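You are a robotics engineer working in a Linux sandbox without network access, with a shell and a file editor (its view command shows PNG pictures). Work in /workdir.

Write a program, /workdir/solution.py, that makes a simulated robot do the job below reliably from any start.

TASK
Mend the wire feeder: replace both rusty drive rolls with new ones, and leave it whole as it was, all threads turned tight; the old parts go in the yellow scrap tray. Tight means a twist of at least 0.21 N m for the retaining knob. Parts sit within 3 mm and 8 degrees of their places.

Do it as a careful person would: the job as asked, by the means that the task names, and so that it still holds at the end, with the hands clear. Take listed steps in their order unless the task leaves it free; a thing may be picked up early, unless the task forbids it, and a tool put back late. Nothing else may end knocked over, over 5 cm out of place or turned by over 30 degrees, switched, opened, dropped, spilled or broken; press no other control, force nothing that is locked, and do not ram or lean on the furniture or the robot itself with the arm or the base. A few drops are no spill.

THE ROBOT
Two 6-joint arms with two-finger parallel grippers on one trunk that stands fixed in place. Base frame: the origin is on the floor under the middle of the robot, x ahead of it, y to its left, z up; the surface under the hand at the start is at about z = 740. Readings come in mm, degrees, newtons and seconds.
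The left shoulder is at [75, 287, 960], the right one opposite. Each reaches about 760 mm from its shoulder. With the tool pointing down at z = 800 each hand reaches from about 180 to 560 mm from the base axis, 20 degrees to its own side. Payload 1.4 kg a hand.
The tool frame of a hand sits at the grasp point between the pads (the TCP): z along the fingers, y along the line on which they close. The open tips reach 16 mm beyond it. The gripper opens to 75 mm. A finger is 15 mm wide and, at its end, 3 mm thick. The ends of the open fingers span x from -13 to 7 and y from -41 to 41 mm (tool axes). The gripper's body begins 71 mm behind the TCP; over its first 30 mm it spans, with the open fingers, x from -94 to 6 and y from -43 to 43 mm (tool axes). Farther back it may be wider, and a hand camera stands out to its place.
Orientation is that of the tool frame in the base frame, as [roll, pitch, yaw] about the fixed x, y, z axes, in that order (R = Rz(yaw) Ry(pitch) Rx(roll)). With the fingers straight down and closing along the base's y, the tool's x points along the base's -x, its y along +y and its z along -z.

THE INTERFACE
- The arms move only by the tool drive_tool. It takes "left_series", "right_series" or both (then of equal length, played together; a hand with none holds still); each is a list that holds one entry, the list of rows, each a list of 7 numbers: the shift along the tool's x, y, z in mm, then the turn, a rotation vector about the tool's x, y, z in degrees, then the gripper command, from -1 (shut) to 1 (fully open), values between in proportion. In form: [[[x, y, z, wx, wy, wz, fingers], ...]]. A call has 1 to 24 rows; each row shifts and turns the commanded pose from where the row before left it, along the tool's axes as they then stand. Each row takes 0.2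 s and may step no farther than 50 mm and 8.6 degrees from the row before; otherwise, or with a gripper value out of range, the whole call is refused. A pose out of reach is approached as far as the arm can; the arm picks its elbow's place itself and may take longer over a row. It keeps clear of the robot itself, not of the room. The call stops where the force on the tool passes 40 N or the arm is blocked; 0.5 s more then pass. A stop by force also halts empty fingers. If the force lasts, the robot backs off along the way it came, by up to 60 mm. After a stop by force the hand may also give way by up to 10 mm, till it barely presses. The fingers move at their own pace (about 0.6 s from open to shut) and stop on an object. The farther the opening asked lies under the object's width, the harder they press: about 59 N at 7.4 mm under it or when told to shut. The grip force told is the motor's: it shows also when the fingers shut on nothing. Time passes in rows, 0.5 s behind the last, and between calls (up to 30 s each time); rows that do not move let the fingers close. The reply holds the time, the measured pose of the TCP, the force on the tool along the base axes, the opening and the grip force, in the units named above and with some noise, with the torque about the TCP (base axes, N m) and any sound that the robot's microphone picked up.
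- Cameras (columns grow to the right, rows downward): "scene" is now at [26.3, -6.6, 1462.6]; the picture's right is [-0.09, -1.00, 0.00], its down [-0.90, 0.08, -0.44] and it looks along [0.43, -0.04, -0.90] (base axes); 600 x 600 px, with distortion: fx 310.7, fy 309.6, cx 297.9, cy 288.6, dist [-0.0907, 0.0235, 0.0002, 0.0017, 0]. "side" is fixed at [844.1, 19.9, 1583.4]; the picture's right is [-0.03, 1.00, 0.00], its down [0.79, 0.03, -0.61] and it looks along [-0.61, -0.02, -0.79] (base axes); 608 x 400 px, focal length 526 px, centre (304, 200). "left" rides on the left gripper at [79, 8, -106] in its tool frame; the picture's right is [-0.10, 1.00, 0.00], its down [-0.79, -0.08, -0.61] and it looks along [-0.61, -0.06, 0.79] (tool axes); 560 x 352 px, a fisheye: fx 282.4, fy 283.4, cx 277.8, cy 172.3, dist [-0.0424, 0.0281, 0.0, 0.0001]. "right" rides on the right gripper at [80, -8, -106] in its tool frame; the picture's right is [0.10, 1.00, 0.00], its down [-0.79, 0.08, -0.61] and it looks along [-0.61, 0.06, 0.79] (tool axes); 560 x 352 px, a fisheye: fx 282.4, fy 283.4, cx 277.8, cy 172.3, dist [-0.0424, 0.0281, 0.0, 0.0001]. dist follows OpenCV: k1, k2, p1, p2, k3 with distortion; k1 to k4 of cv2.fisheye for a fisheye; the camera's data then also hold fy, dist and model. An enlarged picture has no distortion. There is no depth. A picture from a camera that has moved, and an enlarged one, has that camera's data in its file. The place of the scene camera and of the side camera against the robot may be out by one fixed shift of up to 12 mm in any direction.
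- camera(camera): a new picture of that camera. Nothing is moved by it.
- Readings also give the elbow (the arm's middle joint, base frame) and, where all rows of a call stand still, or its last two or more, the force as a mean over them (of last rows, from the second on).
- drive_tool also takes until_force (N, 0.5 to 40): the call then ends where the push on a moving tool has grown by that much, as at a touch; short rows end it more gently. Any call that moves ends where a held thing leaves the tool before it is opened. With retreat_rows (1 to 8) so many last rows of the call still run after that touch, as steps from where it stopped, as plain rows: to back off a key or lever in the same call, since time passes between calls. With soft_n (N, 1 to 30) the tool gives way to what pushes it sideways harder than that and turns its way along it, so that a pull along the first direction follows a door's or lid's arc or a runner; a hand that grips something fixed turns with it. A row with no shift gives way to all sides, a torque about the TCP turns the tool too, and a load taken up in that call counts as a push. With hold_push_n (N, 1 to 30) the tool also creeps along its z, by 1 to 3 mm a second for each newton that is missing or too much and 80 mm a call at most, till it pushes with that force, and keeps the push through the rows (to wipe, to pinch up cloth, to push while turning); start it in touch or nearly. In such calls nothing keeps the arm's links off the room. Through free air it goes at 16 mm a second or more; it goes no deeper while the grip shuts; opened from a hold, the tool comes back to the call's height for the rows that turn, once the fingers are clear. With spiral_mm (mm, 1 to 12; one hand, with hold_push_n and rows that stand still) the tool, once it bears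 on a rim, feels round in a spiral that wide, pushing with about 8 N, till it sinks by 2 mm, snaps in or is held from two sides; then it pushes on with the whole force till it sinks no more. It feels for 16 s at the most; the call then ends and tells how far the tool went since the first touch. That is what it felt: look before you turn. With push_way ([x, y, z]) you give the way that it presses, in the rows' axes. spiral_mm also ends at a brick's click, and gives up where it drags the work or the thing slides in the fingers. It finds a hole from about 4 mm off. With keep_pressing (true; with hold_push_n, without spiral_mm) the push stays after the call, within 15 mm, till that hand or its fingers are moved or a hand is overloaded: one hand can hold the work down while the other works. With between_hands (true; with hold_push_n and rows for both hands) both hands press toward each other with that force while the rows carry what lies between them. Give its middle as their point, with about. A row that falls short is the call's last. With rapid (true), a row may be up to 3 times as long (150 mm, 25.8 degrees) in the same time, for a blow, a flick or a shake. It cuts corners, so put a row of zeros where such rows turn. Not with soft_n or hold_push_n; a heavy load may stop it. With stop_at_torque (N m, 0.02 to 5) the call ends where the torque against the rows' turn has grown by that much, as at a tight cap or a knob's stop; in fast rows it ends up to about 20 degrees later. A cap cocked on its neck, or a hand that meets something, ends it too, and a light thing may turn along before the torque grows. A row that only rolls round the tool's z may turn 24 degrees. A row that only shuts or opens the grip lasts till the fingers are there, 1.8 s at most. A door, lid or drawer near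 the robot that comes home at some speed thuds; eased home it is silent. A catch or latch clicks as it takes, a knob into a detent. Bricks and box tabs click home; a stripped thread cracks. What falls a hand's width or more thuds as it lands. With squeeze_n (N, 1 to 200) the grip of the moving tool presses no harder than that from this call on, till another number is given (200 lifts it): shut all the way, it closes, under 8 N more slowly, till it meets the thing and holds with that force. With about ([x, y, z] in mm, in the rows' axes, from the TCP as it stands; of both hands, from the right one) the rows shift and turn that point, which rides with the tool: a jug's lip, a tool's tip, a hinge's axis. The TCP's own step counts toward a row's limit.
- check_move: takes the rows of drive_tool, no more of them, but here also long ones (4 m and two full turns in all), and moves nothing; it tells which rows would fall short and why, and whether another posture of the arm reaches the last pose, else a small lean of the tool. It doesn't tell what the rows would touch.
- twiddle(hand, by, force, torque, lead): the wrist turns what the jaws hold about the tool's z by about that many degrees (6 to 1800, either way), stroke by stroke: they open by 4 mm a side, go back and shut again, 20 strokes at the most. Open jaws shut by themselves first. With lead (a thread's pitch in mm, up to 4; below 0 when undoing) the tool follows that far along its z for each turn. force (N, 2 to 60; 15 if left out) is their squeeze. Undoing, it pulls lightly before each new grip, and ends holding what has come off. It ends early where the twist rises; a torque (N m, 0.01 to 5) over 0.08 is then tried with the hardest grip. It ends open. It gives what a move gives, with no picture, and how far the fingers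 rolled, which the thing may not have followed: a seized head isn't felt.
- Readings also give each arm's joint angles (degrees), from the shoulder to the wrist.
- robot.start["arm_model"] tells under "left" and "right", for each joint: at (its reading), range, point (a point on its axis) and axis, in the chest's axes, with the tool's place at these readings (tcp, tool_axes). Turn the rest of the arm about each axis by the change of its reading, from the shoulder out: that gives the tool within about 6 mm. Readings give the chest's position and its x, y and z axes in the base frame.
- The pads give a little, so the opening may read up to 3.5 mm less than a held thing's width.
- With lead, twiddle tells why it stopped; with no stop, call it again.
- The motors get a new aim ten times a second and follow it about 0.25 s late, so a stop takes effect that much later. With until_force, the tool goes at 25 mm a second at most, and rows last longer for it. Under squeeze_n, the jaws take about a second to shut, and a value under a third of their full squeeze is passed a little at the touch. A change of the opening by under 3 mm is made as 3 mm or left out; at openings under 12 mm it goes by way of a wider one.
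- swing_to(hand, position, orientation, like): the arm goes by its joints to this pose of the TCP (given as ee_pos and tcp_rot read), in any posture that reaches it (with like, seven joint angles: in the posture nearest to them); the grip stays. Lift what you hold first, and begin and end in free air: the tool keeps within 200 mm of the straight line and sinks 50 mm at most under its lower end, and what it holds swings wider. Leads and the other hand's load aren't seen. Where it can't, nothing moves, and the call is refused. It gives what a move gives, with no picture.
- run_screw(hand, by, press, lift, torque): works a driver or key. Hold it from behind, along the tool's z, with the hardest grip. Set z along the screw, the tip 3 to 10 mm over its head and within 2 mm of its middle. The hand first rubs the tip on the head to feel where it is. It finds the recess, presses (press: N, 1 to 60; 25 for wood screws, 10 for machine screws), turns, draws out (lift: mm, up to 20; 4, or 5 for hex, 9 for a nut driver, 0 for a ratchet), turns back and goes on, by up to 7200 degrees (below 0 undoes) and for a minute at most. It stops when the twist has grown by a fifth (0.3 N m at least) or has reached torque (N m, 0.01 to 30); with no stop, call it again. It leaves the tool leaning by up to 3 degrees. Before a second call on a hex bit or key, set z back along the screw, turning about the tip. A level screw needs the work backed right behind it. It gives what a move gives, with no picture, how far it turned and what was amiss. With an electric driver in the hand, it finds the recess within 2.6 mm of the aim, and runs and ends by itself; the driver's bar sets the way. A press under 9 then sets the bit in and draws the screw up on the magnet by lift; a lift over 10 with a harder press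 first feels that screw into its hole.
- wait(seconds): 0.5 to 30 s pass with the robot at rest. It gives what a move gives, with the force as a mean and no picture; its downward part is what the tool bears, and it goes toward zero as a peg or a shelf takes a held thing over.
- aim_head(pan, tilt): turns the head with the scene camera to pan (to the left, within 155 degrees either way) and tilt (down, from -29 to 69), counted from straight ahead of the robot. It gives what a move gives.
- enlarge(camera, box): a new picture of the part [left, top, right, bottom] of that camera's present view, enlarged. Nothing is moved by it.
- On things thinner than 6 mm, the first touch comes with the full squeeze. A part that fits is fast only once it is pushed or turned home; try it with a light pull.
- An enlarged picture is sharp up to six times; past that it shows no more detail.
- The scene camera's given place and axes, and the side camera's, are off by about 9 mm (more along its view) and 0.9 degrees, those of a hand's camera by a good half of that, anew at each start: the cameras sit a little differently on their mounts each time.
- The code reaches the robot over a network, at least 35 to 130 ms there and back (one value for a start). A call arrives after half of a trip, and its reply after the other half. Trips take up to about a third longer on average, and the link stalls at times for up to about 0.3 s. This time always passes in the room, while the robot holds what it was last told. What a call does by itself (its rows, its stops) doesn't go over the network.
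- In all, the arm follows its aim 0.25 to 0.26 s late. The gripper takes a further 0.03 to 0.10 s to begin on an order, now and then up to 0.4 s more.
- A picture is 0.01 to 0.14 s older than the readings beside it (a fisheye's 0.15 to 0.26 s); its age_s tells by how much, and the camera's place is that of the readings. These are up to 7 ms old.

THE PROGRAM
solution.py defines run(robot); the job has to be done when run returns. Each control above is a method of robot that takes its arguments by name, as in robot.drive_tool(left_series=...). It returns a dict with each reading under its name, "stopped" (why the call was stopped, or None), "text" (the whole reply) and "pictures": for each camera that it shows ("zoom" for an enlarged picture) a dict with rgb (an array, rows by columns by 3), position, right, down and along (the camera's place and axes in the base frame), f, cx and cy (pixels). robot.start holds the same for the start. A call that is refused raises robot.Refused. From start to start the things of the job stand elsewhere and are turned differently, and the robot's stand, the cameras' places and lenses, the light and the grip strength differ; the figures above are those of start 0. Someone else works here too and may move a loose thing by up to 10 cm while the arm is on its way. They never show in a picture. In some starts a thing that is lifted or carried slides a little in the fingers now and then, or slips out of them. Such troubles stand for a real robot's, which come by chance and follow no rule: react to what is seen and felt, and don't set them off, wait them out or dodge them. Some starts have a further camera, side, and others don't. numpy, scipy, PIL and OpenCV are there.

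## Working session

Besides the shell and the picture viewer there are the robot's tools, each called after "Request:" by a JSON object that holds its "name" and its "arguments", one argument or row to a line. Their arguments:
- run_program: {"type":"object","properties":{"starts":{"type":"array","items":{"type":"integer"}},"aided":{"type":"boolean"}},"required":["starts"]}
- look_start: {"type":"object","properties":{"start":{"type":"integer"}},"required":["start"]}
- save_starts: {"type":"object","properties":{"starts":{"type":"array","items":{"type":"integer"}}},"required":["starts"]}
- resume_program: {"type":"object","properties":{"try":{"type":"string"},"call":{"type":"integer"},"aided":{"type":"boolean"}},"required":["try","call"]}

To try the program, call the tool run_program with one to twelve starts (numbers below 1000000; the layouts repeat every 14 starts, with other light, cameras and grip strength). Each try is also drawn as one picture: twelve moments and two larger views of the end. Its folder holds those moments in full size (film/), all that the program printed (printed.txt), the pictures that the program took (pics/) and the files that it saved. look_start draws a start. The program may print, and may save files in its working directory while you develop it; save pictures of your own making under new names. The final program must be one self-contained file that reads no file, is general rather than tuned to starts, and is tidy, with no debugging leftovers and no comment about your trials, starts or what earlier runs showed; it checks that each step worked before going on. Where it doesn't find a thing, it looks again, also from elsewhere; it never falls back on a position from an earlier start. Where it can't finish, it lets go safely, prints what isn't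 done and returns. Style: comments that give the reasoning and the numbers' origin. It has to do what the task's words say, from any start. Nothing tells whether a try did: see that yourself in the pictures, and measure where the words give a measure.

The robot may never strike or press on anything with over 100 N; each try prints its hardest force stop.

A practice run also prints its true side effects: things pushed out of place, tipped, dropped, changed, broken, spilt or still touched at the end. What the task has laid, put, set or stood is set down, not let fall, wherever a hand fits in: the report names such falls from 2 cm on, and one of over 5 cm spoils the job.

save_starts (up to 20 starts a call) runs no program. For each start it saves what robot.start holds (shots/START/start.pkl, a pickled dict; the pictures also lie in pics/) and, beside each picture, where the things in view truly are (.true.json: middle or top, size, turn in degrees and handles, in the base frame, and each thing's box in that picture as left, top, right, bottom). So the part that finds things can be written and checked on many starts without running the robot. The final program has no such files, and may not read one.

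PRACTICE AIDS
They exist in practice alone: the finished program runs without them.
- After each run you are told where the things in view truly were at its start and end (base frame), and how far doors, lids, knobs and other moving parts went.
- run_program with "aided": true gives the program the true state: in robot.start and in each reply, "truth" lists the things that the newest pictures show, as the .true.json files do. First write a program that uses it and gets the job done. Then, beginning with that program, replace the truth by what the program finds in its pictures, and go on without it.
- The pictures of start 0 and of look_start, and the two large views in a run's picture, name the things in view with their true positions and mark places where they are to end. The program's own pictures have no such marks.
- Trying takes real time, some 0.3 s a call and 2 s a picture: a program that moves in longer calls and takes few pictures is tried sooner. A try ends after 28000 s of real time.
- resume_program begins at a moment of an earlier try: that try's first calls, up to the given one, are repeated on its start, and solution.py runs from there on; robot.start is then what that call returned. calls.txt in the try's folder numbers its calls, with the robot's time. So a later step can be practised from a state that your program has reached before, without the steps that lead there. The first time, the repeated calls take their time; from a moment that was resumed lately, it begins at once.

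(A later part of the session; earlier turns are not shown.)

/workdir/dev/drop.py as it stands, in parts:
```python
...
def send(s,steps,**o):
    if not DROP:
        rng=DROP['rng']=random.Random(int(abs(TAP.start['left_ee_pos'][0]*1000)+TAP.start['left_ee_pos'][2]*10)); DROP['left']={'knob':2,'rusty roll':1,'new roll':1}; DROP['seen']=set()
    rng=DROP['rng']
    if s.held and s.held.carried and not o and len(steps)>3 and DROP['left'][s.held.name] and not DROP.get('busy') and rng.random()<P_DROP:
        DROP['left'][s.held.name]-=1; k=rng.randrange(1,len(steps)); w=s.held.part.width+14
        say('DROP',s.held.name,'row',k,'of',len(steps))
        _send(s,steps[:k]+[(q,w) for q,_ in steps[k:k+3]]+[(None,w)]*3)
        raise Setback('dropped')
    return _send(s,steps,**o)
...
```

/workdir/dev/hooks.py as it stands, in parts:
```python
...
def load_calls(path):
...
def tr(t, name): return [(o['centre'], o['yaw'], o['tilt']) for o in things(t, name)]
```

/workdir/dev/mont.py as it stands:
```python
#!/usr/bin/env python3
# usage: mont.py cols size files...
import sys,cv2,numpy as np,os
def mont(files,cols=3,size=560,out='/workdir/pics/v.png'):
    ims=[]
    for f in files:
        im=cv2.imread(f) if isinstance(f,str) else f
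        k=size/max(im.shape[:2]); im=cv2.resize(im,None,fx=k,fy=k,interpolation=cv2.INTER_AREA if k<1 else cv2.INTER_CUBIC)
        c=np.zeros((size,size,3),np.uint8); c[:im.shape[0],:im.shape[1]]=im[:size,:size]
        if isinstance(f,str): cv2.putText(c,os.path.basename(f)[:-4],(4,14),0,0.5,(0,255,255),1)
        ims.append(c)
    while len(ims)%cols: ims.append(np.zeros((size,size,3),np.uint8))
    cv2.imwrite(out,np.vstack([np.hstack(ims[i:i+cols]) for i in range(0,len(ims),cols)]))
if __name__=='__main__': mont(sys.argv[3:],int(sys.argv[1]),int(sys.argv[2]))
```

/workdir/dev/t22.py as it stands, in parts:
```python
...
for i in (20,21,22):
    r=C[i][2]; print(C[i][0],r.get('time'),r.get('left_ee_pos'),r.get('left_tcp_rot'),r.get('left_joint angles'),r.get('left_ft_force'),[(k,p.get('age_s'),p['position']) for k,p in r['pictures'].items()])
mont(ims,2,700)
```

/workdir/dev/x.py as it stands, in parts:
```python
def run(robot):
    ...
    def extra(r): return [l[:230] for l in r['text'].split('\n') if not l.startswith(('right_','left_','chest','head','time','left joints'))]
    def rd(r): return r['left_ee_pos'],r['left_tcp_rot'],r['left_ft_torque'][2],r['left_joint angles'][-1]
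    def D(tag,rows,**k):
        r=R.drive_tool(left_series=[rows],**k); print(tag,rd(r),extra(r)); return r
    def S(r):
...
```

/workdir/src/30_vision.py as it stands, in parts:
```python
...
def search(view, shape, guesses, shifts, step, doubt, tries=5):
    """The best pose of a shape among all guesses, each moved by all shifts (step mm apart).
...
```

```bash
cd /workdir/runs/025_start77 && awk '/DROP knob/{c++} c==1' log.txt | head -60 | cut -c1-230
```

```text
DROP knob row 4 of 7
!!!!! SETBACK Setback('dropped') ['<lambda>', 'fit_knob', 'move', 'send']
TRUTH drive roll [345.0, -84.0, 817.0] y150.0 t0; drive roll [345.0, -16.0, 817.0] y30.0 t0; retaining knob [345.0, -16.0, 842.0] y-90.0 t0; retaining knob [312.0, -123.0, 810.0] y180.0 t0; rusty drive roll [308.0, -345.0, 750.0] 
===== [322] taking stock
[324 536s] l grip [ -6.1  32.6 106.2] yaw23 t10 lag[ 0.5  0.3 -0.2 -0.  -0.   0. ] F[0.2 0.3 0.1] Tz0.02 w38.4 held [-1.3 34.5 95.9] h-0.1 l0.1
[325 538s] l move miss[ 0.3 -0.5  0.9] [ -5.9  33.4 140.1] yaw23 t10 lag[ 1.8 -1.4  7.  -0.8 -0.8 -0.1] F[ 0.2  0.3 -0.6] Tz-0.01 w38.4
[327 544s] l travel [-157.9  587.5  217.1] yaw50 t0 miss[ 2. -2.  3. -0. -0.  0.] w38.4 (2 calls)
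[328 544s]  find_tray [ -52. -270.    0.] h-63.0 l0.0
[329 544s]  identify scene spot [ -40. -298.   10.] True rusty roll [ -37.6 -294.2   10. ] h-2.7 l0.0 s67 s36 s27
[330 544s]  identify scene spot [ -66. -248.   10.] True rusty roll [ -63.8 -244.2   10. ] h-3.0 l0.0 s65 s37 s25
[331 544s]  identify scene spot [-42. -76.  70.] True knob [-34.1 -72.3  69.7] h0.1 l0.0
[332 544s]  identify scene spot [ -6. -38.  70.] False new roll [  0. -34.  77.] h-120.0 l0.0 s35 s34
[333 544s]  identify scene spot [ 12. -42.  70.] False new roll [  0. -34.  77.] h-120.0 l0.0 s33 s32
[333 544s]  identify scene spot [-28. -64.  70.] True knob [-34.1 -72.3  69.7] h0.1 l0.0
[334 544s]  identify scene spot [-8. 34. 70.] False new roll [ 0. 34. 77.] h-120.0 l0.0 s42 s36
[335 544s]  identify scene spot [  6. -24.  70.] False new roll [  0. -34.  77.] h-120.0 l0.0 s34 s35
[335 544s]  identify scene spot [-24. -82.  70.] True knob [-34.1 -72.3  69.7] h0.1 l0.0
[336 544s]  identify scene spot [-46. -58.  70.] False knob [-34.1 -72.3  69.7] h0.1 l0.0 s73 s28
[337 544s]  identify scene spot [ 4. 48. 70.] True knob [  0.9  34.  100.7] h0.3 l0.0; new roll [ 0. 34. 77.] h-120.0 l0.0 s83 s38
[337 544s]  identify scene spot [ 4. 20. 70.] True knob [  0.9  34.  100.7] h0.3 l0.0; new roll [ 0. 34. 77.] h-120.0 l0.0
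[337 544s]  identify scene spot [ 24. -28.  70.] True new roll [  0. -34.  77.] h-120.0 l0.0
[337 544s]  identify scene spot [-12. -20.  70.] True new roll [  0. -34.  77.] h-120.0 l0.0
[337 544s]  identify scene spot [ 30. -46.  70.] True new roll [  0. -34.  77.] h-120.0 l0.0
[337 544s]  identify scene spot [  0. -56.  70.] True new roll [  0. -34.  77.] h-120.0 l0.0
[337 544s]  identify scene spot [28. 32. 70.] True knob [  0.9  34.  100.7] h0.3 l0.0; new roll [ 0. 34. 77.] h-120.0 l0.0
[337 544s]  identify scene spot [-38. -94.  70.] True knob [-34.1 -72.3  69.7] h0.1 l0.0
[337 544s]  identify scene spot [-24. -46.  70.] True new roll [  0. -34.  77.] h-120.0 l0.0; knob [-34.1 -72.3  69.7] h0.1 l0.0
[337 544s]  identify scene spot [-14.  16.  70.] True knob [  0.9  34.  100.7] h0.3 l0.0; new roll [ 0. 34. 77.] h-120.0 l0.0
[337 544s]  identify scene spot [-14.  52.  70.] True knob [  0.9  34.  100.7] h0.3 l0.0; new roll [ 0. 34. 77.] h-120.0 l0.0
[337 544s]  survey tray [ -52. -270.    0.] h-63.0 l0.0 rusty roll [ -37.6 -294.2   10. ] h-2.7 l0.0; knob [  0.9  34.  100.7] h0.3 l0.0; new roll [  0. -34.  77.] h-120.0 l0.0; rusty roll [ -63.8 -244.2   10. ] h-3.0 l0.0; knob [
TRUTH drive roll [345.0, -84.0, 817.0] y150.0 t0; drive roll [345.0, -16.0, 817.0] y30.0 t0; retaining knob [345.0, -16.0, 842.0] y-90.0 t0; retaining knob [312.0, -123.0, 810.0] y180.0 t0; rusty drive roll [308.0, -345.0, 750.0] 
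===== [337] taking the left knob off
[337 544s]  __init__ knob left m4 sweep90 from [ -0.8  38.  112.5] yaw-67 t10 to [-34.7  76.   81.5] yaw-68 t10
[339 561s] l travel [ -2.4  36.  147.8] yaw-67 t10 miss[ 2.  2. -0. -0. -0.  0.] w38.4 (2 calls)
[340 561s] l fix True [ 0.2  0.7 -0.5  0.4  0.3  0.1] f92
[341 561s] l find knob near [  1.  34. 101.] -> [ -0.1  34.1 102.7] h-89.4 l0.6 s86
[342 563s] l play 4 rapid [  4.4  33.6 148.8] yaw-157 t10 lag[-0.8  1.3 -2.4  0.5  0.3 -0.2] F[-1.5  1.7  0. ] Tz0.0 w38.4
[343 564s] l move miss[0.3 0.5 1.3] [  3.7  35.2 133.2] yaw-157 t10 lag[-0.4  2.5 -4.8  0.7  0.6  0.2] F[ 0.4 -0.4  0.8] Tz0.03 w38.4
[343 564s] l settle True [0.3 0.5 1.3 0.1 0.  0.1]
[344 565s] l move miss[ 0.2 -0.2  1.4] [  3.8  35.9 113.2] yaw-157 t10 lag[-1.   1.8 -4.7  0.6  0.5  0.1] F[ 0.  -0.3  0.6] Tz0.0 w38.4
[345 566s] l settle True [ 0.4  0.7 -0.8 -0.  -0.1  0. ]
!!!!! SETBACK Setback('the left hand was stopped: stopped in row 9 (left hand): the held thing left the tool; the commanded pose is now the measured one') ['<lambda>', 'take_off', 'swivel', 'send', 'send']
TRUTH drive roll [345.0, -84.0, 817.0] y150.0 t0; drive roll [345.0, -16.0, 817.0] y30.0 t0; retaining knob [345.0, -16.0, 842.0] y-89.0 t0; retaining knob [312.0, -123.0, 810.0] y180.0 t0; rusty drive roll [308.0, -345.0, 750.0] 
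===== [346] taking stock
[348 571s] l grip [ 18.9  35.4 122.3] yaw19 t14 lag[ 2.2 -1.2 -0.1 -0.2 -0.6  0. ] F[-0.2  1.2 -0.8] Tz0.02 w38.5 held [ 23.9  36.8 110.9] h-3.9 l4.3
[349 573s] l move miss[ 2.3 -2.3  1.4] [ 18.8  36.5 155.8] yaw18 t14 lag[ 3.8 -2.8  7.8 -1.  -1.7  0.1] F[-1.3 -0.1 -0.8] Tz0.02 w38.5
[351 579s] l travel [-159.3  586.5  221.8] yaw50 t1 miss[ 3. -1. -2. -0. -1.  0.] w38.5 (2 calls)
[352 579s]  find_tray [ -52. -270.    0.] h-63.0 l0.0
[353 579s]  identify scene spot [ -40. -298.   10.] True rusty roll [ -37.7 -294.1   10. ] h-2.7 l0.0 s67
[354 579s]  identify scene spot [ -66. -246.   10.] True rusty roll [ -64.  -243.9   10. ] h-2.9 l0.0 s66
[354 579s]  survey tray [ -52. -270.    0.] h-63.0 l0.0 rusty roll [ -37.7 -294.1   10. ] h-2.7 l0.0; knob [ -0.1  34.1 102.7] h-89.4 l0.0; new roll [  0. -34.  77.] h-120.0 l0.0; rusty roll [ -64.  -243.9   10. ] h-2.9 l0.0; knob
TRUTH drive roll [345.0, -84.0, 817.0] y150.0 t0; drive roll [345.0, -16.0, 817.0] y30.0 t0; retaining knob [345.0, -16.0, 842.0] y-89.0 t0; retaining knob [312.0, -123.0, 810.0] y180.0 t0; rusty drive roll [308.0, -345.0, 750.0] 
===== [354] taking the left knob off
[354 579s]  __init__ knob left m4 sweep90 from [ -1.8  38.1 114.5] yaw-67 t10 to [-34.7  76.   81.5] yaw-68 t10
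[356 589s] l travel [ -4.5  39.9 150.6] yaw-67 t10 miss[ 3. -2. -1.  0. -1.  0.] w38.5 (2 calls)
[357 589s] l fix True [ 0.  -0.  -0.1  0.   0.  -0. ] f95
[358 589s] l find knob near [ -0.  34. 103.] -> [ -0.1  34.1 102.7] h-88.6 l0.7 s83
[359 591s] l play 4 rapid [ -0.8  36.1 148.7] yaw-157 t11 lag[ 4.2 -1.2 -2.4  0.2 -1.  -0.1] F[ 0.4 -0.3  0.1] Tz0.02 w38.5
[360 592s] l move miss[ 3.5 -1.7 -1.1] [  0.5  37.4 135.5] yaw-156 t11 lag[ 3.1  0.9 -7.2  0.6 -0.7  0.4] F[-0.3  0.8  0. ] Tz-0.04 w38.5
[368 598s] l settle False [ 4.  -2.4  0.1 -0.6 -1.  -0.1] (8 calls)
```

```bash
cd /workdir/runs/025_start77 && grep -n -e __init__ -e ===== log.txt | head -24 | cut -c1-150; awk '/===== .*taking the left knob off/{c++} c==1' log.txt | head -16 | cut -c1-200; echo; awk '/===== .*fitting the left knob/{c++} c==1' log.txt | sed -n '1,24p' | cut -c1-220
```

```text
1:===== [0] finding the feeder
23:===== [28] taking the left knob off
24:[28 48s]  __init__ knob left m4 sweep90 from [ -1.7  38.  106.8] yaw-68 t10 to [-34.7  76.   81.5] yaw-68 t10
65:===== [66] taking the right knob off
66:[66 132s]  __init__ knob right m4 sweep90 from [ -4.  -35.7 106.8] yaw22 t10 to [-37.  -73.7  81.5] yaw22 t10
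108:===== [110] scrapping the left rusty roll
109:[110 226s]  __init__ rusty roll right m4 sweep90 from [-0.9 30.7 88.8] yaw75 t10 to [ -39.7 -299.4   21.8] yaw12 t10
110:[110 226s]  __init__ rusty roll right m4 sweep90 from [-0.9 30.7 88.8] yaw75 t10 to [ -39.7 -299.4   21.8] yaw12 t10
122:===== [121] taking stock
160:===== [158] picking up a fallen rusty roll
161:[158 291s]  __init__ RESCUE rusty roll left m4 [-2.5 32.7 83.7] h-145.0 l24.3 tool [-3.8 32.1 97.7] yaw23 t0 end tilt -24
184:===== [180] scrapping a loose rusty roll
185:[180 332s]  __init__ rusty roll right m4 sweep90 from [-39.6 273.9  18. ] yaw67 t25 to [ -41.4 -295.5   22. ] yaw-33 t25
186:[180 332s]  __init__ rusty roll right m4 sweep90 from [-39.6 273.9  18. ] yaw67 t25 to [ -41.4 -295.5   22. ] yaw-33 t25
204:===== [206] scrapping the right rusty roll
205:[206 380s]  __init__ rusty roll right m4 sweep90 from [ -3.3 -34.9  88.8] yaw15 t10 to [ -65.9 -242.8   21.8] yaw-48 t10
206:[206 380s]  __init__ rusty roll right m4 sweep90 from [ -3.3 -34.9  88.8] yaw15 t10 to [ -65.9 -242.8   21.8] yaw-48 t10
225:===== [225] fitting the left new roll
226:[225 409s]  __init__ new roll left m4 sweep90 from [-102.2  287.5   17.8] yaw-68 t10 to [-0.9 37.3 88.8] yaw-75 t10
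227:[225 409s]  __init__ new roll left m4 sweep90 from [-102.2  287.5   17.8] yaw-68 t10 to [-0.9 37.3 88.8] yaw-75 t10
239:===== [235] taking stock
250:===== [245] fitting the left new roll
251:[245 439s]  __init__ new roll left m4 sweep90 from [-103.1  288.2   17.8] yaw-68 t10 to [-0.9 37.3 88.8] yaw-75 t10
252:[245 439s]  __init__ new roll left m4 sweep90 from [-103.1  288.2   17.8] yaw-68 t10 to [-0.9 37.3 88.8] yaw-75 t10
===== [28] taking the left knob off
[28 48s]  __init__ knob left m4 sweep90 from [ -1.7  38.  106.8] yaw-68 t10 to [-34.7  76.   81.5] yaw-68 t10
[29 51s] l travel [ -1.9  38.6 142.5] yaw-67 t10 miss[ 0. -1. -1.  0. -0. -0.] w39.0
[30 51s] l fix True [1.4 0.6 0.8 0.1 0.2 0.2] f97
[31 51s] l find knob near [ 0. 34. 95.] -> [-0.2 34.4 95.7] h-89.9 l0.4 s83
[32 53s] l play 4 rapid [  3.7  36.1 142.3] yaw-158 t10 lag[ 0.  -1.  -2.9  0.3  0.1 -0.4] F[-0.4  1.3  0.7] Tz-0.01 w39.0
[33 54s] l move miss[-0.1 -1.  -1.6] [  4.1  36.7 129. ] yaw-157 t10 lag[-1.5  0.5 -7.7  0.4  0.7 -0. ] F[0.  0.9 0.8] Tz0.01 w39.0
[33 54s] l settle True [-0.1 -1.  -1.6 -0.1  0.1 -0.1]
[34 56s] l move miss[ 1.1 -0.5 -0.1] [  2.9  36.1 107.5] yaw-158 t10 lag[-1.   0.9 -6.2  0.3  0.6 -0. ] F[0.2 0.1 0. ] Tz0.03 w39.0
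[34 56s] l settle True [ 1.1 -0.5 -0.1 -0.1 -0.   0.1]
[35 58s] l play 9 rapid [ -5.   33.7 108.9] yaw23 t10 lag[ 4.1 -1.2 15.  -0.6 -1.   0.2] F[ 0.4  0.1 -7.2] Tz-0.02 w26.4 held [-1.1 35.4 97.1] h0.3 l0.6
[36 61s] l play 9 rapid [  3.9  35.  107.5] yaw-158 t10 lag[ 0.3 -0.1 -2.6  0.4  0.3 -0.3] F[ 1.2  0.8 -0.2] Tz-0.02 w39.4 held [-0.1 33.4 95.7] h179.9 l0.2
[37 64s] l play 9 rapid [ -5.8  33.1 109. ] yaw23 t9 lag[ 5.  -0.5 15.5 -0.4 -1.4  0.1] F[-0.6  2.3 -6.7] Tz-0.05 w26.4 held [-2.  34.8 97.2] h0.4 l0.8
[38 66s] l play 9 rapid [  3.5  35.  107.8] yaw-158 t10 lag[ 0.8  0.3 -2.   0.3  0.3 -0.2] F[-0.5  1.  -0.3] Tz0.0 w39.4 held [-0.5 33.4 96.1] h179.9 l0.2
[39 69s] l play 9 rapid [ -4.4  33.3 109.9] yaw23 t10 lag[ 3.5 -0.7 15.2 -0.3 -1.1  0.4] F[-0.2  0.6 -4.5] Tz-0.08 w26.4 held [-0.5 35.  98.1] h0.2 l0.5
[40 72s] l play 9 rapid [  5.1  34.5 110.5] yaw-158 t10 lag[-0.6  1.1 -3.6  0.6  0.3 -0.3] F[ 0.2 -0.6 -0.4] Tz0.03 w39.4 held [ 1.1 32.9 98.7] h179.9 l0.2

===== [301] fitting the left knob
[301 509s]  __init__ knob left m4 sweep90 from [-34.3  75.6  81.5] yaw-67 t10 to [ -1.7  38.  106.8] yaw-68 t10
[301 509s]  __init__ knob left m4 sweep90 from [-34.3  75.6  81.5] yaw-67 t10 to [ -1.7  38.  106.8] yaw-68 t10
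[302 512s] l travel [-35.1  74.7 116.6] yaw-67 t10 miss[ 1.  1. -0. -0.  0. -0.] w38.8
[303 512s] l fix True [-0.3 -1.8  2.  -0.5 -0.3 -0.3] f92
[304 512s] l find knob near [-33.  72.  70.] -> [-33.1  71.8  70.1] h-90.1 l0.2 s86
[305 514s] l move miss[ 2.8 -0.4 -0.1] [-37.5  76.1 102. ] yaw-68 t10 lag[ 2.4  2.8 -5.5  0.7  0.3 -0.1] F[-0.1  0.3  0.6] Tz0.03 w38.8
[307 516s] l settle True [ 1.2 -0.8  0.4 -0.1 -0.1  0. ] (2 calls)
[308 517s] l move miss[1.8 0.1 1.2] [-36.5  75.7  80.7] yaw-68 t9 lag[-0.   2.5 -4.1  0.3  0.2  0. ] F[ 0.3 -0.6  0. ] Tz0.01 w38.8
[309 518s] l settle True [ 0.5 -0.4  0.8 -0.2 -0.3  0. ]
[310 519s] l grip [-35.   76.3  81.1] yaw-68 t10 lag[ 2.8 -1.2  4.2 -0.8 -0.6 -0. ] F[ 0.5 -0.9  0.3] Tz-0.01 w26.4 held [-32.9  72.   70.1] h-90.1 l0.2
[311 521s] l move miss[ 0.8 -1.1  2.1] [-35.5  76.9 114.8] yaw-68 t9 lag[ 2.2 -3.   7.5 -1.  -0.6 -0.1] F[-1.3 -0.5 -1.4] Tz0.0 w26.4 held [-33.4  72.6 103.8] h-90.1 l0.3
[312 526s] l travel [ -3.9  31.8 137.6] yaw23 t10 miss[-0.  0.  1.  0. -0. -0.] w26.4
[313 526s] l fix True [ 0.9  0.3  0.1 -0.2 -0.4  0.4] f94
[314 526s] l measure True load [-3.4 -0.  11.1] carried [  1.8  34.  127.3] h0.3 l0.4 s78
[315 528s] l move miss[ 0.8 -0.8  1.5] [ -5.7  32.9 116.3] yaw23 t10 lag[-1.5  0.2 -4.5  0.3  0.3 -0.2] F[0.  0.6 0.9] Tz-0.03 w26.4 held [ -0.9  34.9 106. ] h0.0 l0.4
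[316 528s] l fix True [ 0.2 -0.1  0.2  0.1  0.  -0.1] f97
[321 532s] l settle True [-0.   0.2 -1.  -0.  -0.1  0. ] (5 calls)
LINED retaining knob [346.0, -16.0, 847.0] y-90.0 t0; retaining knob [312.0, -123.0, 810.0] y180.0 t0
DROP knob row 4 of 7
!!!!! SETBACK Setback('dropped') ['<lambda>', 'fit_knob', 'move', 'send']
TRUTH drive roll [345.0, -84.0, 817.0] y150.0 t0; drive roll [345.0, -16.0, 817.0] y30.0 t0; retaining knob [345.0, -16.0, 842.0] y-90.0 t0; retaining knob [312.0, -123.0, 810.0] y180.0 t0; rusty drive roll [308.0, -345.
===== [322] taking stock
[324 536s] l grip [ -6.1  32.6 106.2] yaw23 t10 lag[ 0.5  0.3 -0.2 -0.  -0.   0. ] F[0.2 0.3 0.1] Tz0.02 w38.4 held [-1.3 34.5 95.9] h-0.1 l0.1
```

```bash
cd /workdir/dev && python3 - <<'EOF'
from lib2 import *
C=load_calls('025_start77')
for n in (342,343,344,345,346,347,348,360,361,368,378):
    name,kw,r=C[n]
    print(n,name,len(kw.get('left_series',[[]])[0]),r['left_ee_pos'],r['left_tcp_rot'],r['left_joint angles'],r['left_width'],r['left_ft_force'],r['left_ft_torque']); 
    print('   ',r['text'].split('time:')[0][:300].replace('\n',' | '))
print(np.array(C[346][1]['left_series'][0]))
EOF
```

```text
342 drive_tool 4 [345.8, -18.7, 889.5] [178.7, 11.8, 23.3] [49.1, 36.0, 0.0, 76.6, 69.8, 78.3, -107.7] 38.4 [-1.5, 1.7, 0.0] [0.0, -0.01, 0.0]
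    
343 drive_tool 2 [345.2, -17.1, 873.9] [178.7, 11.9, 23.4] [49.0, 36.4, 0.0, 79.5, 66.5, 78.3, -107.7] 38.4 [0.4, -0.4, 0.8] [-0.01, 0.02, 0.03]
    
344 drive_tool 4 [345.4, -16.5, 853.8] [178.8, 11.9, 23.6] [48.9, 37.6, 0.0, 82.2, 62.7, 78.3, -107.7] 38.4 [0.0, -0.3, 0.6] [0.0, 0.0, 0.0]
    
345 drive_tool 1 [345.2, -17.4, 856.0] [178.9, 12.0, 23.5] [49.0, 37.6, 0.0, 81.6, 63.3, 78.3, -107.6] 38.4 [-0.7, 1.2, -0.5] [0.0, 0.0, 0.01]
    
346 drive_tool 9 [363.5, -19.4, 863.6] [-176.7, 13.0, -160.4] [45.3, 37.0, 0.0, 81.1, 53.3, 100.3, 63.7] 18.5 [0.1, -0.3, 0.2] [-0.02, -0.02, 0.01]
    
347 drive_tool 2 [362.8, -18.8, 863.7] [-176.9, 12.8, -160.4] [45.3, 37.0, 0.0, 81.1, 53.5, 100.2, 63.7] 18.5 [-0.2, 0.3, -0.1] [-0.03, -0.04, -0.01]
    
348 drive_tool 2 [361.3, -18.2, 863.7] [-177.1, 12.5, -160.5] [45.3, 37.0, 0.0, 81.1, 53.9, 100.0, 63.8] 38.5 [-0.2, 1.2, -0.8] [0.04, 0.0, 0.02]
    
360 drive_tool 2 [342.0, -14.9, 876.3] [179.5, 12.8, 24.5] [48.9, 36.3, 0.0, 79.0, 67.8, 77.6, -106.9] 38.5 [-0.3, 0.8, 0.0] [-0.02, 0.03, -0.04]
    
361 drive_tool 1 [341.0, -15.0, 876.3] [179.6, 12.8, 24.4] [49.0, 36.3, 0.0, 79.0, 68.0, 77.6, -106.9] 38.5 [-0.7, 0.4, 0.0] [0.01, 0.0, -0.03]
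    
368 drive_tool 1 [341.5, -14.2, 875.1] [179.8, 12.6, 24.6] [49.0, 36.4, 0.0, 79.1, 67.9, 77.8, -106.8] 38.5 [0.9, -1.0, 0.4] [-0.01, 0.03, -0.01]
    
378 drive_tool 9 [322.2, -17.7, 867.3] [-179.3, 5.3, -173.4] [47.1, 36.5, 0.0, 81.3, 58.5, 93.8, 53.5] 18.4 [-1.2, 0.0, 0.5] [-0.05, 0.01, -0.04]
    
[[  0.     0.     0.     0.     0.     0.    -0.49]
 [ -2.7   -2.4   -4.6   -4.3   -0.3  -22.5   -0.49]
 [  1.5   -1.3   -1.8   -4.     0.4  -22.1   -0.49]
 [ -0.    -1.2   -1.4   -4.    -0.   -22.2   -0.49]
 [ -0.9   -1.6   -1.2   -3.9   -0.1  -22.1   -0.49]
 [ -1.7   -1.3   -1.7   -3.9   -0.2  -22.1   -0.49]
 [ -1.1   -1.7   -2.5   -3.9   -0.1  -22.2   -0.49]
 [ -2.    -2.2   -1.7   -3.9   -0.2  -22.2   -0.49]
 [ -0.3   -1.4    0.4   -4.1    0.1  -22.3   -0.49]]
```

```bash
cd /workdir/dev && python3 - <<'EOF'
from lib2 import *
C=load_calls('025_start77')
for n in (34,35,36,37,345,346,377,378,392,393,424,425):
    name,kw,r=C[n]
    print(n,name,len(kw.get('left_series',[[]])[0]),r['left_ee_pos'],r['left_tcp_rot'],r['left_joint angles'],r['left_width'],r['left_ft_force'],r['left_ft_torque'],r['time'],[ (c,t) for c,y,t in tr(r,'retaining knob') if c[1]>-40] if r.get('truth') else ''); 
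print(np.array(C[35][1]['left_series'][0]))
print(C[346][2]['text'][:900])
EOF
cd ../runs; for r in 020_start49 024_start70 024_start72 025_start75; do echo $r; grep -A60 'held thing left' $r/log.txt | grep -e ' travel ' -e ' settle ' | head -4 | cut -c1-130; done
```

```text
34 drive_tool 4 [344.7, -15.6, 848.0] [179.0, 11.6, 23.0] [49.1, 37.8, 0.0, 83.3, 61.5, 78.7, -108.0] 39.0 [0.2, 0.1, 0.0] [0.0, 0.0, 0.03] 55.6 [([345.0, -16.0, 835.0], 0)]
35 drive_tool 9 [337.7, -19.8, 850.4] [-178.9, 8.2, -156.5] [46.4, 37.6, 0.0, 83.3, 55.3, 97.3, 69.5] 26.4 [0.4, 0.1, -7.2] [-0.1, 0.33, -0.02] 58.2 [([345.0, -16.0, 836.0], 0)]
36 drive_tool 9 [345.7, -16.7, 848.0] [178.9, 11.5, 22.9] [49.1, 38.0, 0.0, 82.9, 61.6, 78.7, -108.2] 39.4 [1.2, 0.8, -0.2] [0.01, 0.02, -0.02] 61.0 [([345.0, -16.0, 836.0], 0)]
37 drive_tool 9 [336.9, -20.4, 850.5] [-178.8, 7.7, -156.4] [46.3, 37.6, 0.0, 83.2, 55.4, 96.8, 69.5] 26.4 [-0.6, 2.3, -6.7] [-0.46, 0.07, -0.05] 63.6 [([345.0, -16.0, 836.0], 0)]
345 drive_tool 1 [345.2, -17.4, 856.0] [178.9, 12.0, 23.5] [49.0, 37.6, 0.0, 81.6, 63.3, 78.3, -107.6] 38.4 [-0.7, 1.2, -0.5] [0.0, 0.0, 0.01] 566.1 [([345.0, -16.0, 842.0], 0)]
346 drive_tool 9 [363.5, -19.4, 863.6] [-176.7, 13.0, -160.4] [45.3, 37.0, 0.0, 81.1, 53.3, 100.3, 63.7] 18.5 [0.1, -0.3, 0.2] [-0.02, -0.02, 0.01] 569.1 [([345.0, -16.0, 842.0], 0)]
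377 drive_tool 1 [342.2, -15.0, 855.4] [179.5, 12.6, 24.5] [48.9, 37.6, 0.0, 81.9, 63.7, 77.8, -106.9] 38.5 [-1.0, 0.9, 0.7] [0.01, 0.01, 0.03] 606.3 [([345.0, -16.0, 842.0], 0)]
378 drive_tool 9 [322.2, -17.7, 867.3] [-179.3, 5.3, -173.4] [47.1, 36.5, 0.0, 81.3, 58.5, 93.8, 53.5] 18.4 [-1.2, 0.0, 0.5] [-0.05, 0.01, -0.04] 608.7 [([345.0, -16.0, 842.0], 0)]
392 drive_tool 4 [344.2, -16.4, 855.4] [179.0, 12.1, 24.3] [49.0, 37.4, 0.0, 82.1, 62.9, 78.1, -106.8] 39.5 [0.4, 0.8, 0.3] [0.02, 0.01, 0.0] 632.1 [([345.0, -16.0, 842.0], 0)]
393 drive_tool 9 [357.8, -32.8, 864.0] [-176.2, 15.2, 154.1] [46.9, 36.7, 0.0, 81.9, 45.8, 91.9, 20.2] 18.5 [0.9, -0.2, 1.2] [-0.01, 0.01, 0.0] 634.7 [([345.0, -16.0, 842.0], 0)]
424 drive_tool 1 [342.7, -14.6, 855.5] [179.8, 12.1, 24.3] [49.1, 37.6, 0.0, 81.8, 63.9, 78.4, -106.9] 39.5 [0.7, -0.1, -0.6] [0.03, 0.03, 0.01] 671.8 [([345.0, -16.0, 842.0], 0)]
425 drive_tool 9 [320.8, -13.0, 865.6] [-179.6, 4.9, -179.6] [47.0, 36.6, 0.0, 81.7, 58.1, 93.3, 47.3] 18.5 [-1.2, -1.3, -0.6] [-0.01, 0.02, -0.01] 674.2 [([345.0, -16.0, 842.0], 0)]
[[  0.     0.     0.     0.     0.     0.    -0.49]
 [ -2.1    3.8  -14.7   -5.7   -0.   -22.    -0.49]
 [  1.7   -3.1   -0.6   -3.8    0.5  -22.2   -0.49]
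 [  0.4   -2.2   -0.5   -3.7    0.1  -22.2   -0.49]
 [ -0.7   -1.7   -1.1   -3.9   -0.1  -22.1   -0.49]
 [ -1.7   -1.4   -1.6   -3.9   -0.3  -22.1   -0.49]
 [ -1.3   -1.6   -2.4   -4.     0.   -22.2   -0.49]
 [ -2.2   -2.3   -1.9   -3.8   -0.3  -22.3   -0.49]
 [ -0.5   -1.4    0.2   -4.1    0.   -22.2   -0.49]]
time: 569.1
left_ee_pos: [363.5, -19.4, 863.6]
left_tcp_rot: [-176.7, 13.0, -160.4]
left_ft_force: [0.1, -0.3, 0.2]
left_ft_torque: [-0.02, -0.02, 0.01]
left_width: 18.5
left_grasp_force: 0.1
left_joint angles: [45.3, 37.0, 0.0, 81.1, 53.3, 100.3, 63.7]
left_elbow: [186.0, 172.9, 1170.9]
right_ee_pos: [195.1, -561.9, 958.2]
right_tcp_rot: [179.1, 3.0, 130.9]
right_ft_force: [0.0, -0.4, -0.3]
right_ft_torque: [-0.01, -0.01, 0.0]
right_width: 50.9
right_grasp_force: 0.2
right_joint angles: [-61.7, 12.0, 0.0, 95.9, 69.5, 88.5, -12.6]
right_elbow: [94.9, -365.9, 1218.1]
left joints allow a turn about the tool's z of: [190.0, -50.0]
chest position: [0.1, 0.0, 960.0]
chest axes: [[1.0, 0.0, 0.0], [0.0, 1.0, 0.0], [0.0, 0.0, 1.0]]
head pan, tilt: [-0.1, 62.1]
stopped in row 9 (left hand): the held thing left the tool; the commanded pose is now the measured one
020_start49
[200 362s] l travel [-150.8  577.   217.9] yaw51 t0 miss[ 1.  0.  2.  0. -0. -0.] w50.8 (2 calls)
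[206 372s] l travel [-102.6  169.9   51.7] yaw-62 t10 miss[ 1. -0.  1. -0.  0.  0.] w50.8 (2 calls)
[208 374s] l settle True [ 1.3 -0.6  0.8 -0.4 -0.3  0.2]
[210 376s] l settle True [-0.  -0.5 -0.  -0.2 -0.2  0. ]
024_start70
[540 1385s] l travel [ -4.2  28.1 128.2] yaw-122 t34 miss[ 1. -0. -0.  0. -0. -0.] w31.4
[545 1398s] l travel [-196.8  536.2  218.5] yaw50 t0 miss[ 1. -0.  1.  0. -0. -0.] w51.3 (2 calls)
024_start72
[266 764s] l travel [-303.4  542.1  217.9] yaw50 t0 miss[-1. -3.  2.  0. -0.  0.] w52.8
[271 792s] l travel [-66.9 174.3  51.5] yaw-22 t15 miss[ 2.  1.  2.  0. -0. -0.] w52.8
[277 796s] l settle True [ 0.3  0.2 -0.6  0.  -0.1  0.1] (4 calls)
[279 799s] l settle True [ 0.2 -0.1  0.5  0.1  0.   0. ]
025_start75
[208 374s] l travel [-203.4  472.8  218.6] yaw50 t0 miss[ 0. -0.  1.  0.  0. -0.] w50.8 (2 calls)
[214 388s] r travel [-96.4  95.   52.7] yaw175 t10 miss[-0.  1.  0. -0.  0. -0.] w50.8 (2 calls)
[222 394s] r settle True [-0.9  0.7  0.6  0.2  0.1 -0.2] (6 calls)
[229 401s] r settle True [-0.2  0.9  0.   0.2  0.1 -0.1] (6 calls)
```

```bash
cd /workdir/runs && python3 - <<'EOF'
import re,glob
from collections import Counter
c=Counter()
for f in sorted(glob.glob('02[0345]_*/log.txt')):
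    t=open(f).read().split('===== ')
    for s in t:
        if 'knob off' not in s.split('\n')[0]: continue
        sw=re.search(r'sweep(\d+)',s)
        L=[l for l in s.split('\n') if 'rapid' in l and re.search(r' w2\d',l)]
        if not L or not sw: continue
        m=re.search(r'held \[(.*?)\] h(\S+) l(\S+)',L[-1]); p=[round(float(v)) for v in m.group(1).split()]
        c[(sw.group(1),len(L))]+=1
        print(f[4:11].replace('start',''),sw.group(1),len(L),p[0],abs(p[1])-34,p[2],'l'+m.group(3),end=' | ')
print(); print(c)
EOF
cd ../dev; python3 - <<'EOF'
from lib2 import *
C=load_calls('025_start77')
for n in list(range(52,62))+[320,321,322,323,345,346,378,393,425]:
    name,kw,r=C[n]
    print(n,name,r.get('left_width'),r.get('left_ft_force'),[ (c,y,t) for c,y,t in tr(r,'retaining knob') if c[1]>-40] if r.get('truth') else ''); 
EOF
```

```text
44 45 24 1 0 111 l0.2 | 44 45 24 1 0 113 l0.1 | 46 90 12 2 0 108 l0.0 | 46 45 24 2 0 113 l0.2 | 47 90 12 -2 1 110 l0.7 | 47 90 12 1 0 108 l0.4 | 48 90 12 2 0 112 l0.0 | 48 90 12 0 1 110 l0.6 | 49 90 12 2 0 110 l0.2 | 49 90 12 -2 1 110 l0.1 | 50 90 12 -3 3 106 l1.0 | 50 90 12 3 -2 114 l0.8 | 52 90 12 1 -1 111 l0.2 | 52 90 12 0 -3 110 l0.7 | 53 90 12 0 0 110 l0.3 | 53 90 12 0 -2 111 l0.3 | 54 90 12 -1 2 107 l1.0 | 54 90 12 0 -2 112 l0.2 | 55 90 12 0 1 111 l0.3 | 55 90 12 0 -2 109 l0.4 | 56 90 12 -2 3 107 l0.8 | 56 90 12 2 -1 111 l0.1 | 57 90 12 0 1 106 l0.6 | 57 90 12 -1 1 108 l0.7 | 58 45 24 0 0 116 l0.4 | 58 45 24 2 -1 116 l0.4 | 59 90 12 0 0 110 l0.2 | 59 90 12 0 -1 105 l0.7 | 60 90 12 0 -1 109 l0.5 | 60 45 24 -2 -1 108 l0.5 | 61 90 12 2 0 111 l0.2 | 61 90 12 -1 0 110 l0.2 | 62 90 12 1 2 109 l0.3 | 62 90 12 -1 -3 105 l1.1 | 63 90 12 2 -1 109 l0.5 | 63 90 12 -1 -1 112 l0.2 | 64 90 12 1 0 109 l0.4 | 64 90 12 1 0 112 l0.3 |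 65 90 12 3 1 112 l0.4 | 65 90 12 1 -1 110 l0.2 | 70 90 12 0 0 111 l0.6 | 70 90 12 1 -1 110 l0.1 | 71 90 12 2 1 106 l0.2 | 71 90 12 0 1 108 l0.5 | 72 45 24 0 -1 112 l0.4 | 72 45 24 2 0 111 l0.1 | 73 90 12 -1 1 108 l0.6 | 73 90 12 1 -1 110 l0.4 | 74 90 12 0 1 110 l0.4 | 74 90 12 1 0 108 l0.4 | 75 90 12 2 0 112 l0.4 | 75 90 12 1 0 108 l0.4 | 76 90 12 2 1 111 l0.1 | 76 90 12 0 0 110 l0.4 | 77 90 12 3 -1 114 l0.7 | 77 90 12 0 0 113 l0.3 | 
Counter({('90', 12): 48, ('45', 24): 8})
52 drive_tool 39.4 [0.7, 0.5, 0.6] [([345.0, -16.0, 841.0], 91.0, 0)]
53 drive_tool 26.4 [0.2, 0.1, -3.7] [([345.0, -16.0, 841.0], -89.0, 0)]
54 drive_tool 39.4 [0.6, 1.1, 0.3] [([345.0, -16.0, 841.0], -89.0, 0)]
55 drive_tool 26.4 [1.2, 0.3, -5.5] [([345.0, -16.0, 842.0], 91.0, 0)]
56 drive_tool 39.4 [0.3, -0.4, -0.3] [([345.0, -16.0, 842.0], 91.0, 0)]
57 drive_tool 26.4 [1.1, -1.2, 0.7] [([348.0, -19.0, 853.0], -89.0, 1)]
58 drive_tool 26.4 [1.4, -0.8, 0.0] [([347.0, -18.0, 868.0], -89.0, 1)]
59 drive_tool 26.3 [0.7, 0.3, 0.6] [([312.0, 21.0, 843.0], -180.0, 1)]
60 enlarge None None [([312.0, 21.0, 843.0], -180.0, 1)]
61 enlarge None None [([312.0, 21.0, 843.0], -180.0, 1)]
320 drive_tool 26.4 [-0.6, 0.0, 0.4] [([345.0, -15.0, 845.0], -90.0, 0)]
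321 drive_tool 26.4 [0.5, 0.9, -1.4] [([346.0, -16.0, 847.0], -90.0, 0)]
322 drive_tool 41.4 [0.3, 0.6, 1.1] [([345.0, -16.0, 842.0], -90.0, 0)]
323 drive_tool 41.4 [-0.7, 0.2, 0.0] [([345.0, -16.0, 842.0], -90.0, 0)]
345 drive_tool 38.4 [-0.7, 1.2, -0.5] [([345.0, -16.0, 842.0], -90.0, 0)]
346 drive_tool 18.5 [0.1, -0.3, 0.2] [([345.0, -16.0, 842.0], -89.0, 0)]
378 drive_tool 18.4 [-1.2, 0.0, 0.5] [([345.0, -16.0, 842.0], -89.0, 0)]
393 drive_tool 18.5 [0.9, -0.2, 1.2] [([345.0, -16.0, 842.0], -89.0, 0)]
425 drive_tool 18.5 [-1.2, -1.3, -0.6] [([345.0, -16.0, 842.0], -89.0, 0)]
```

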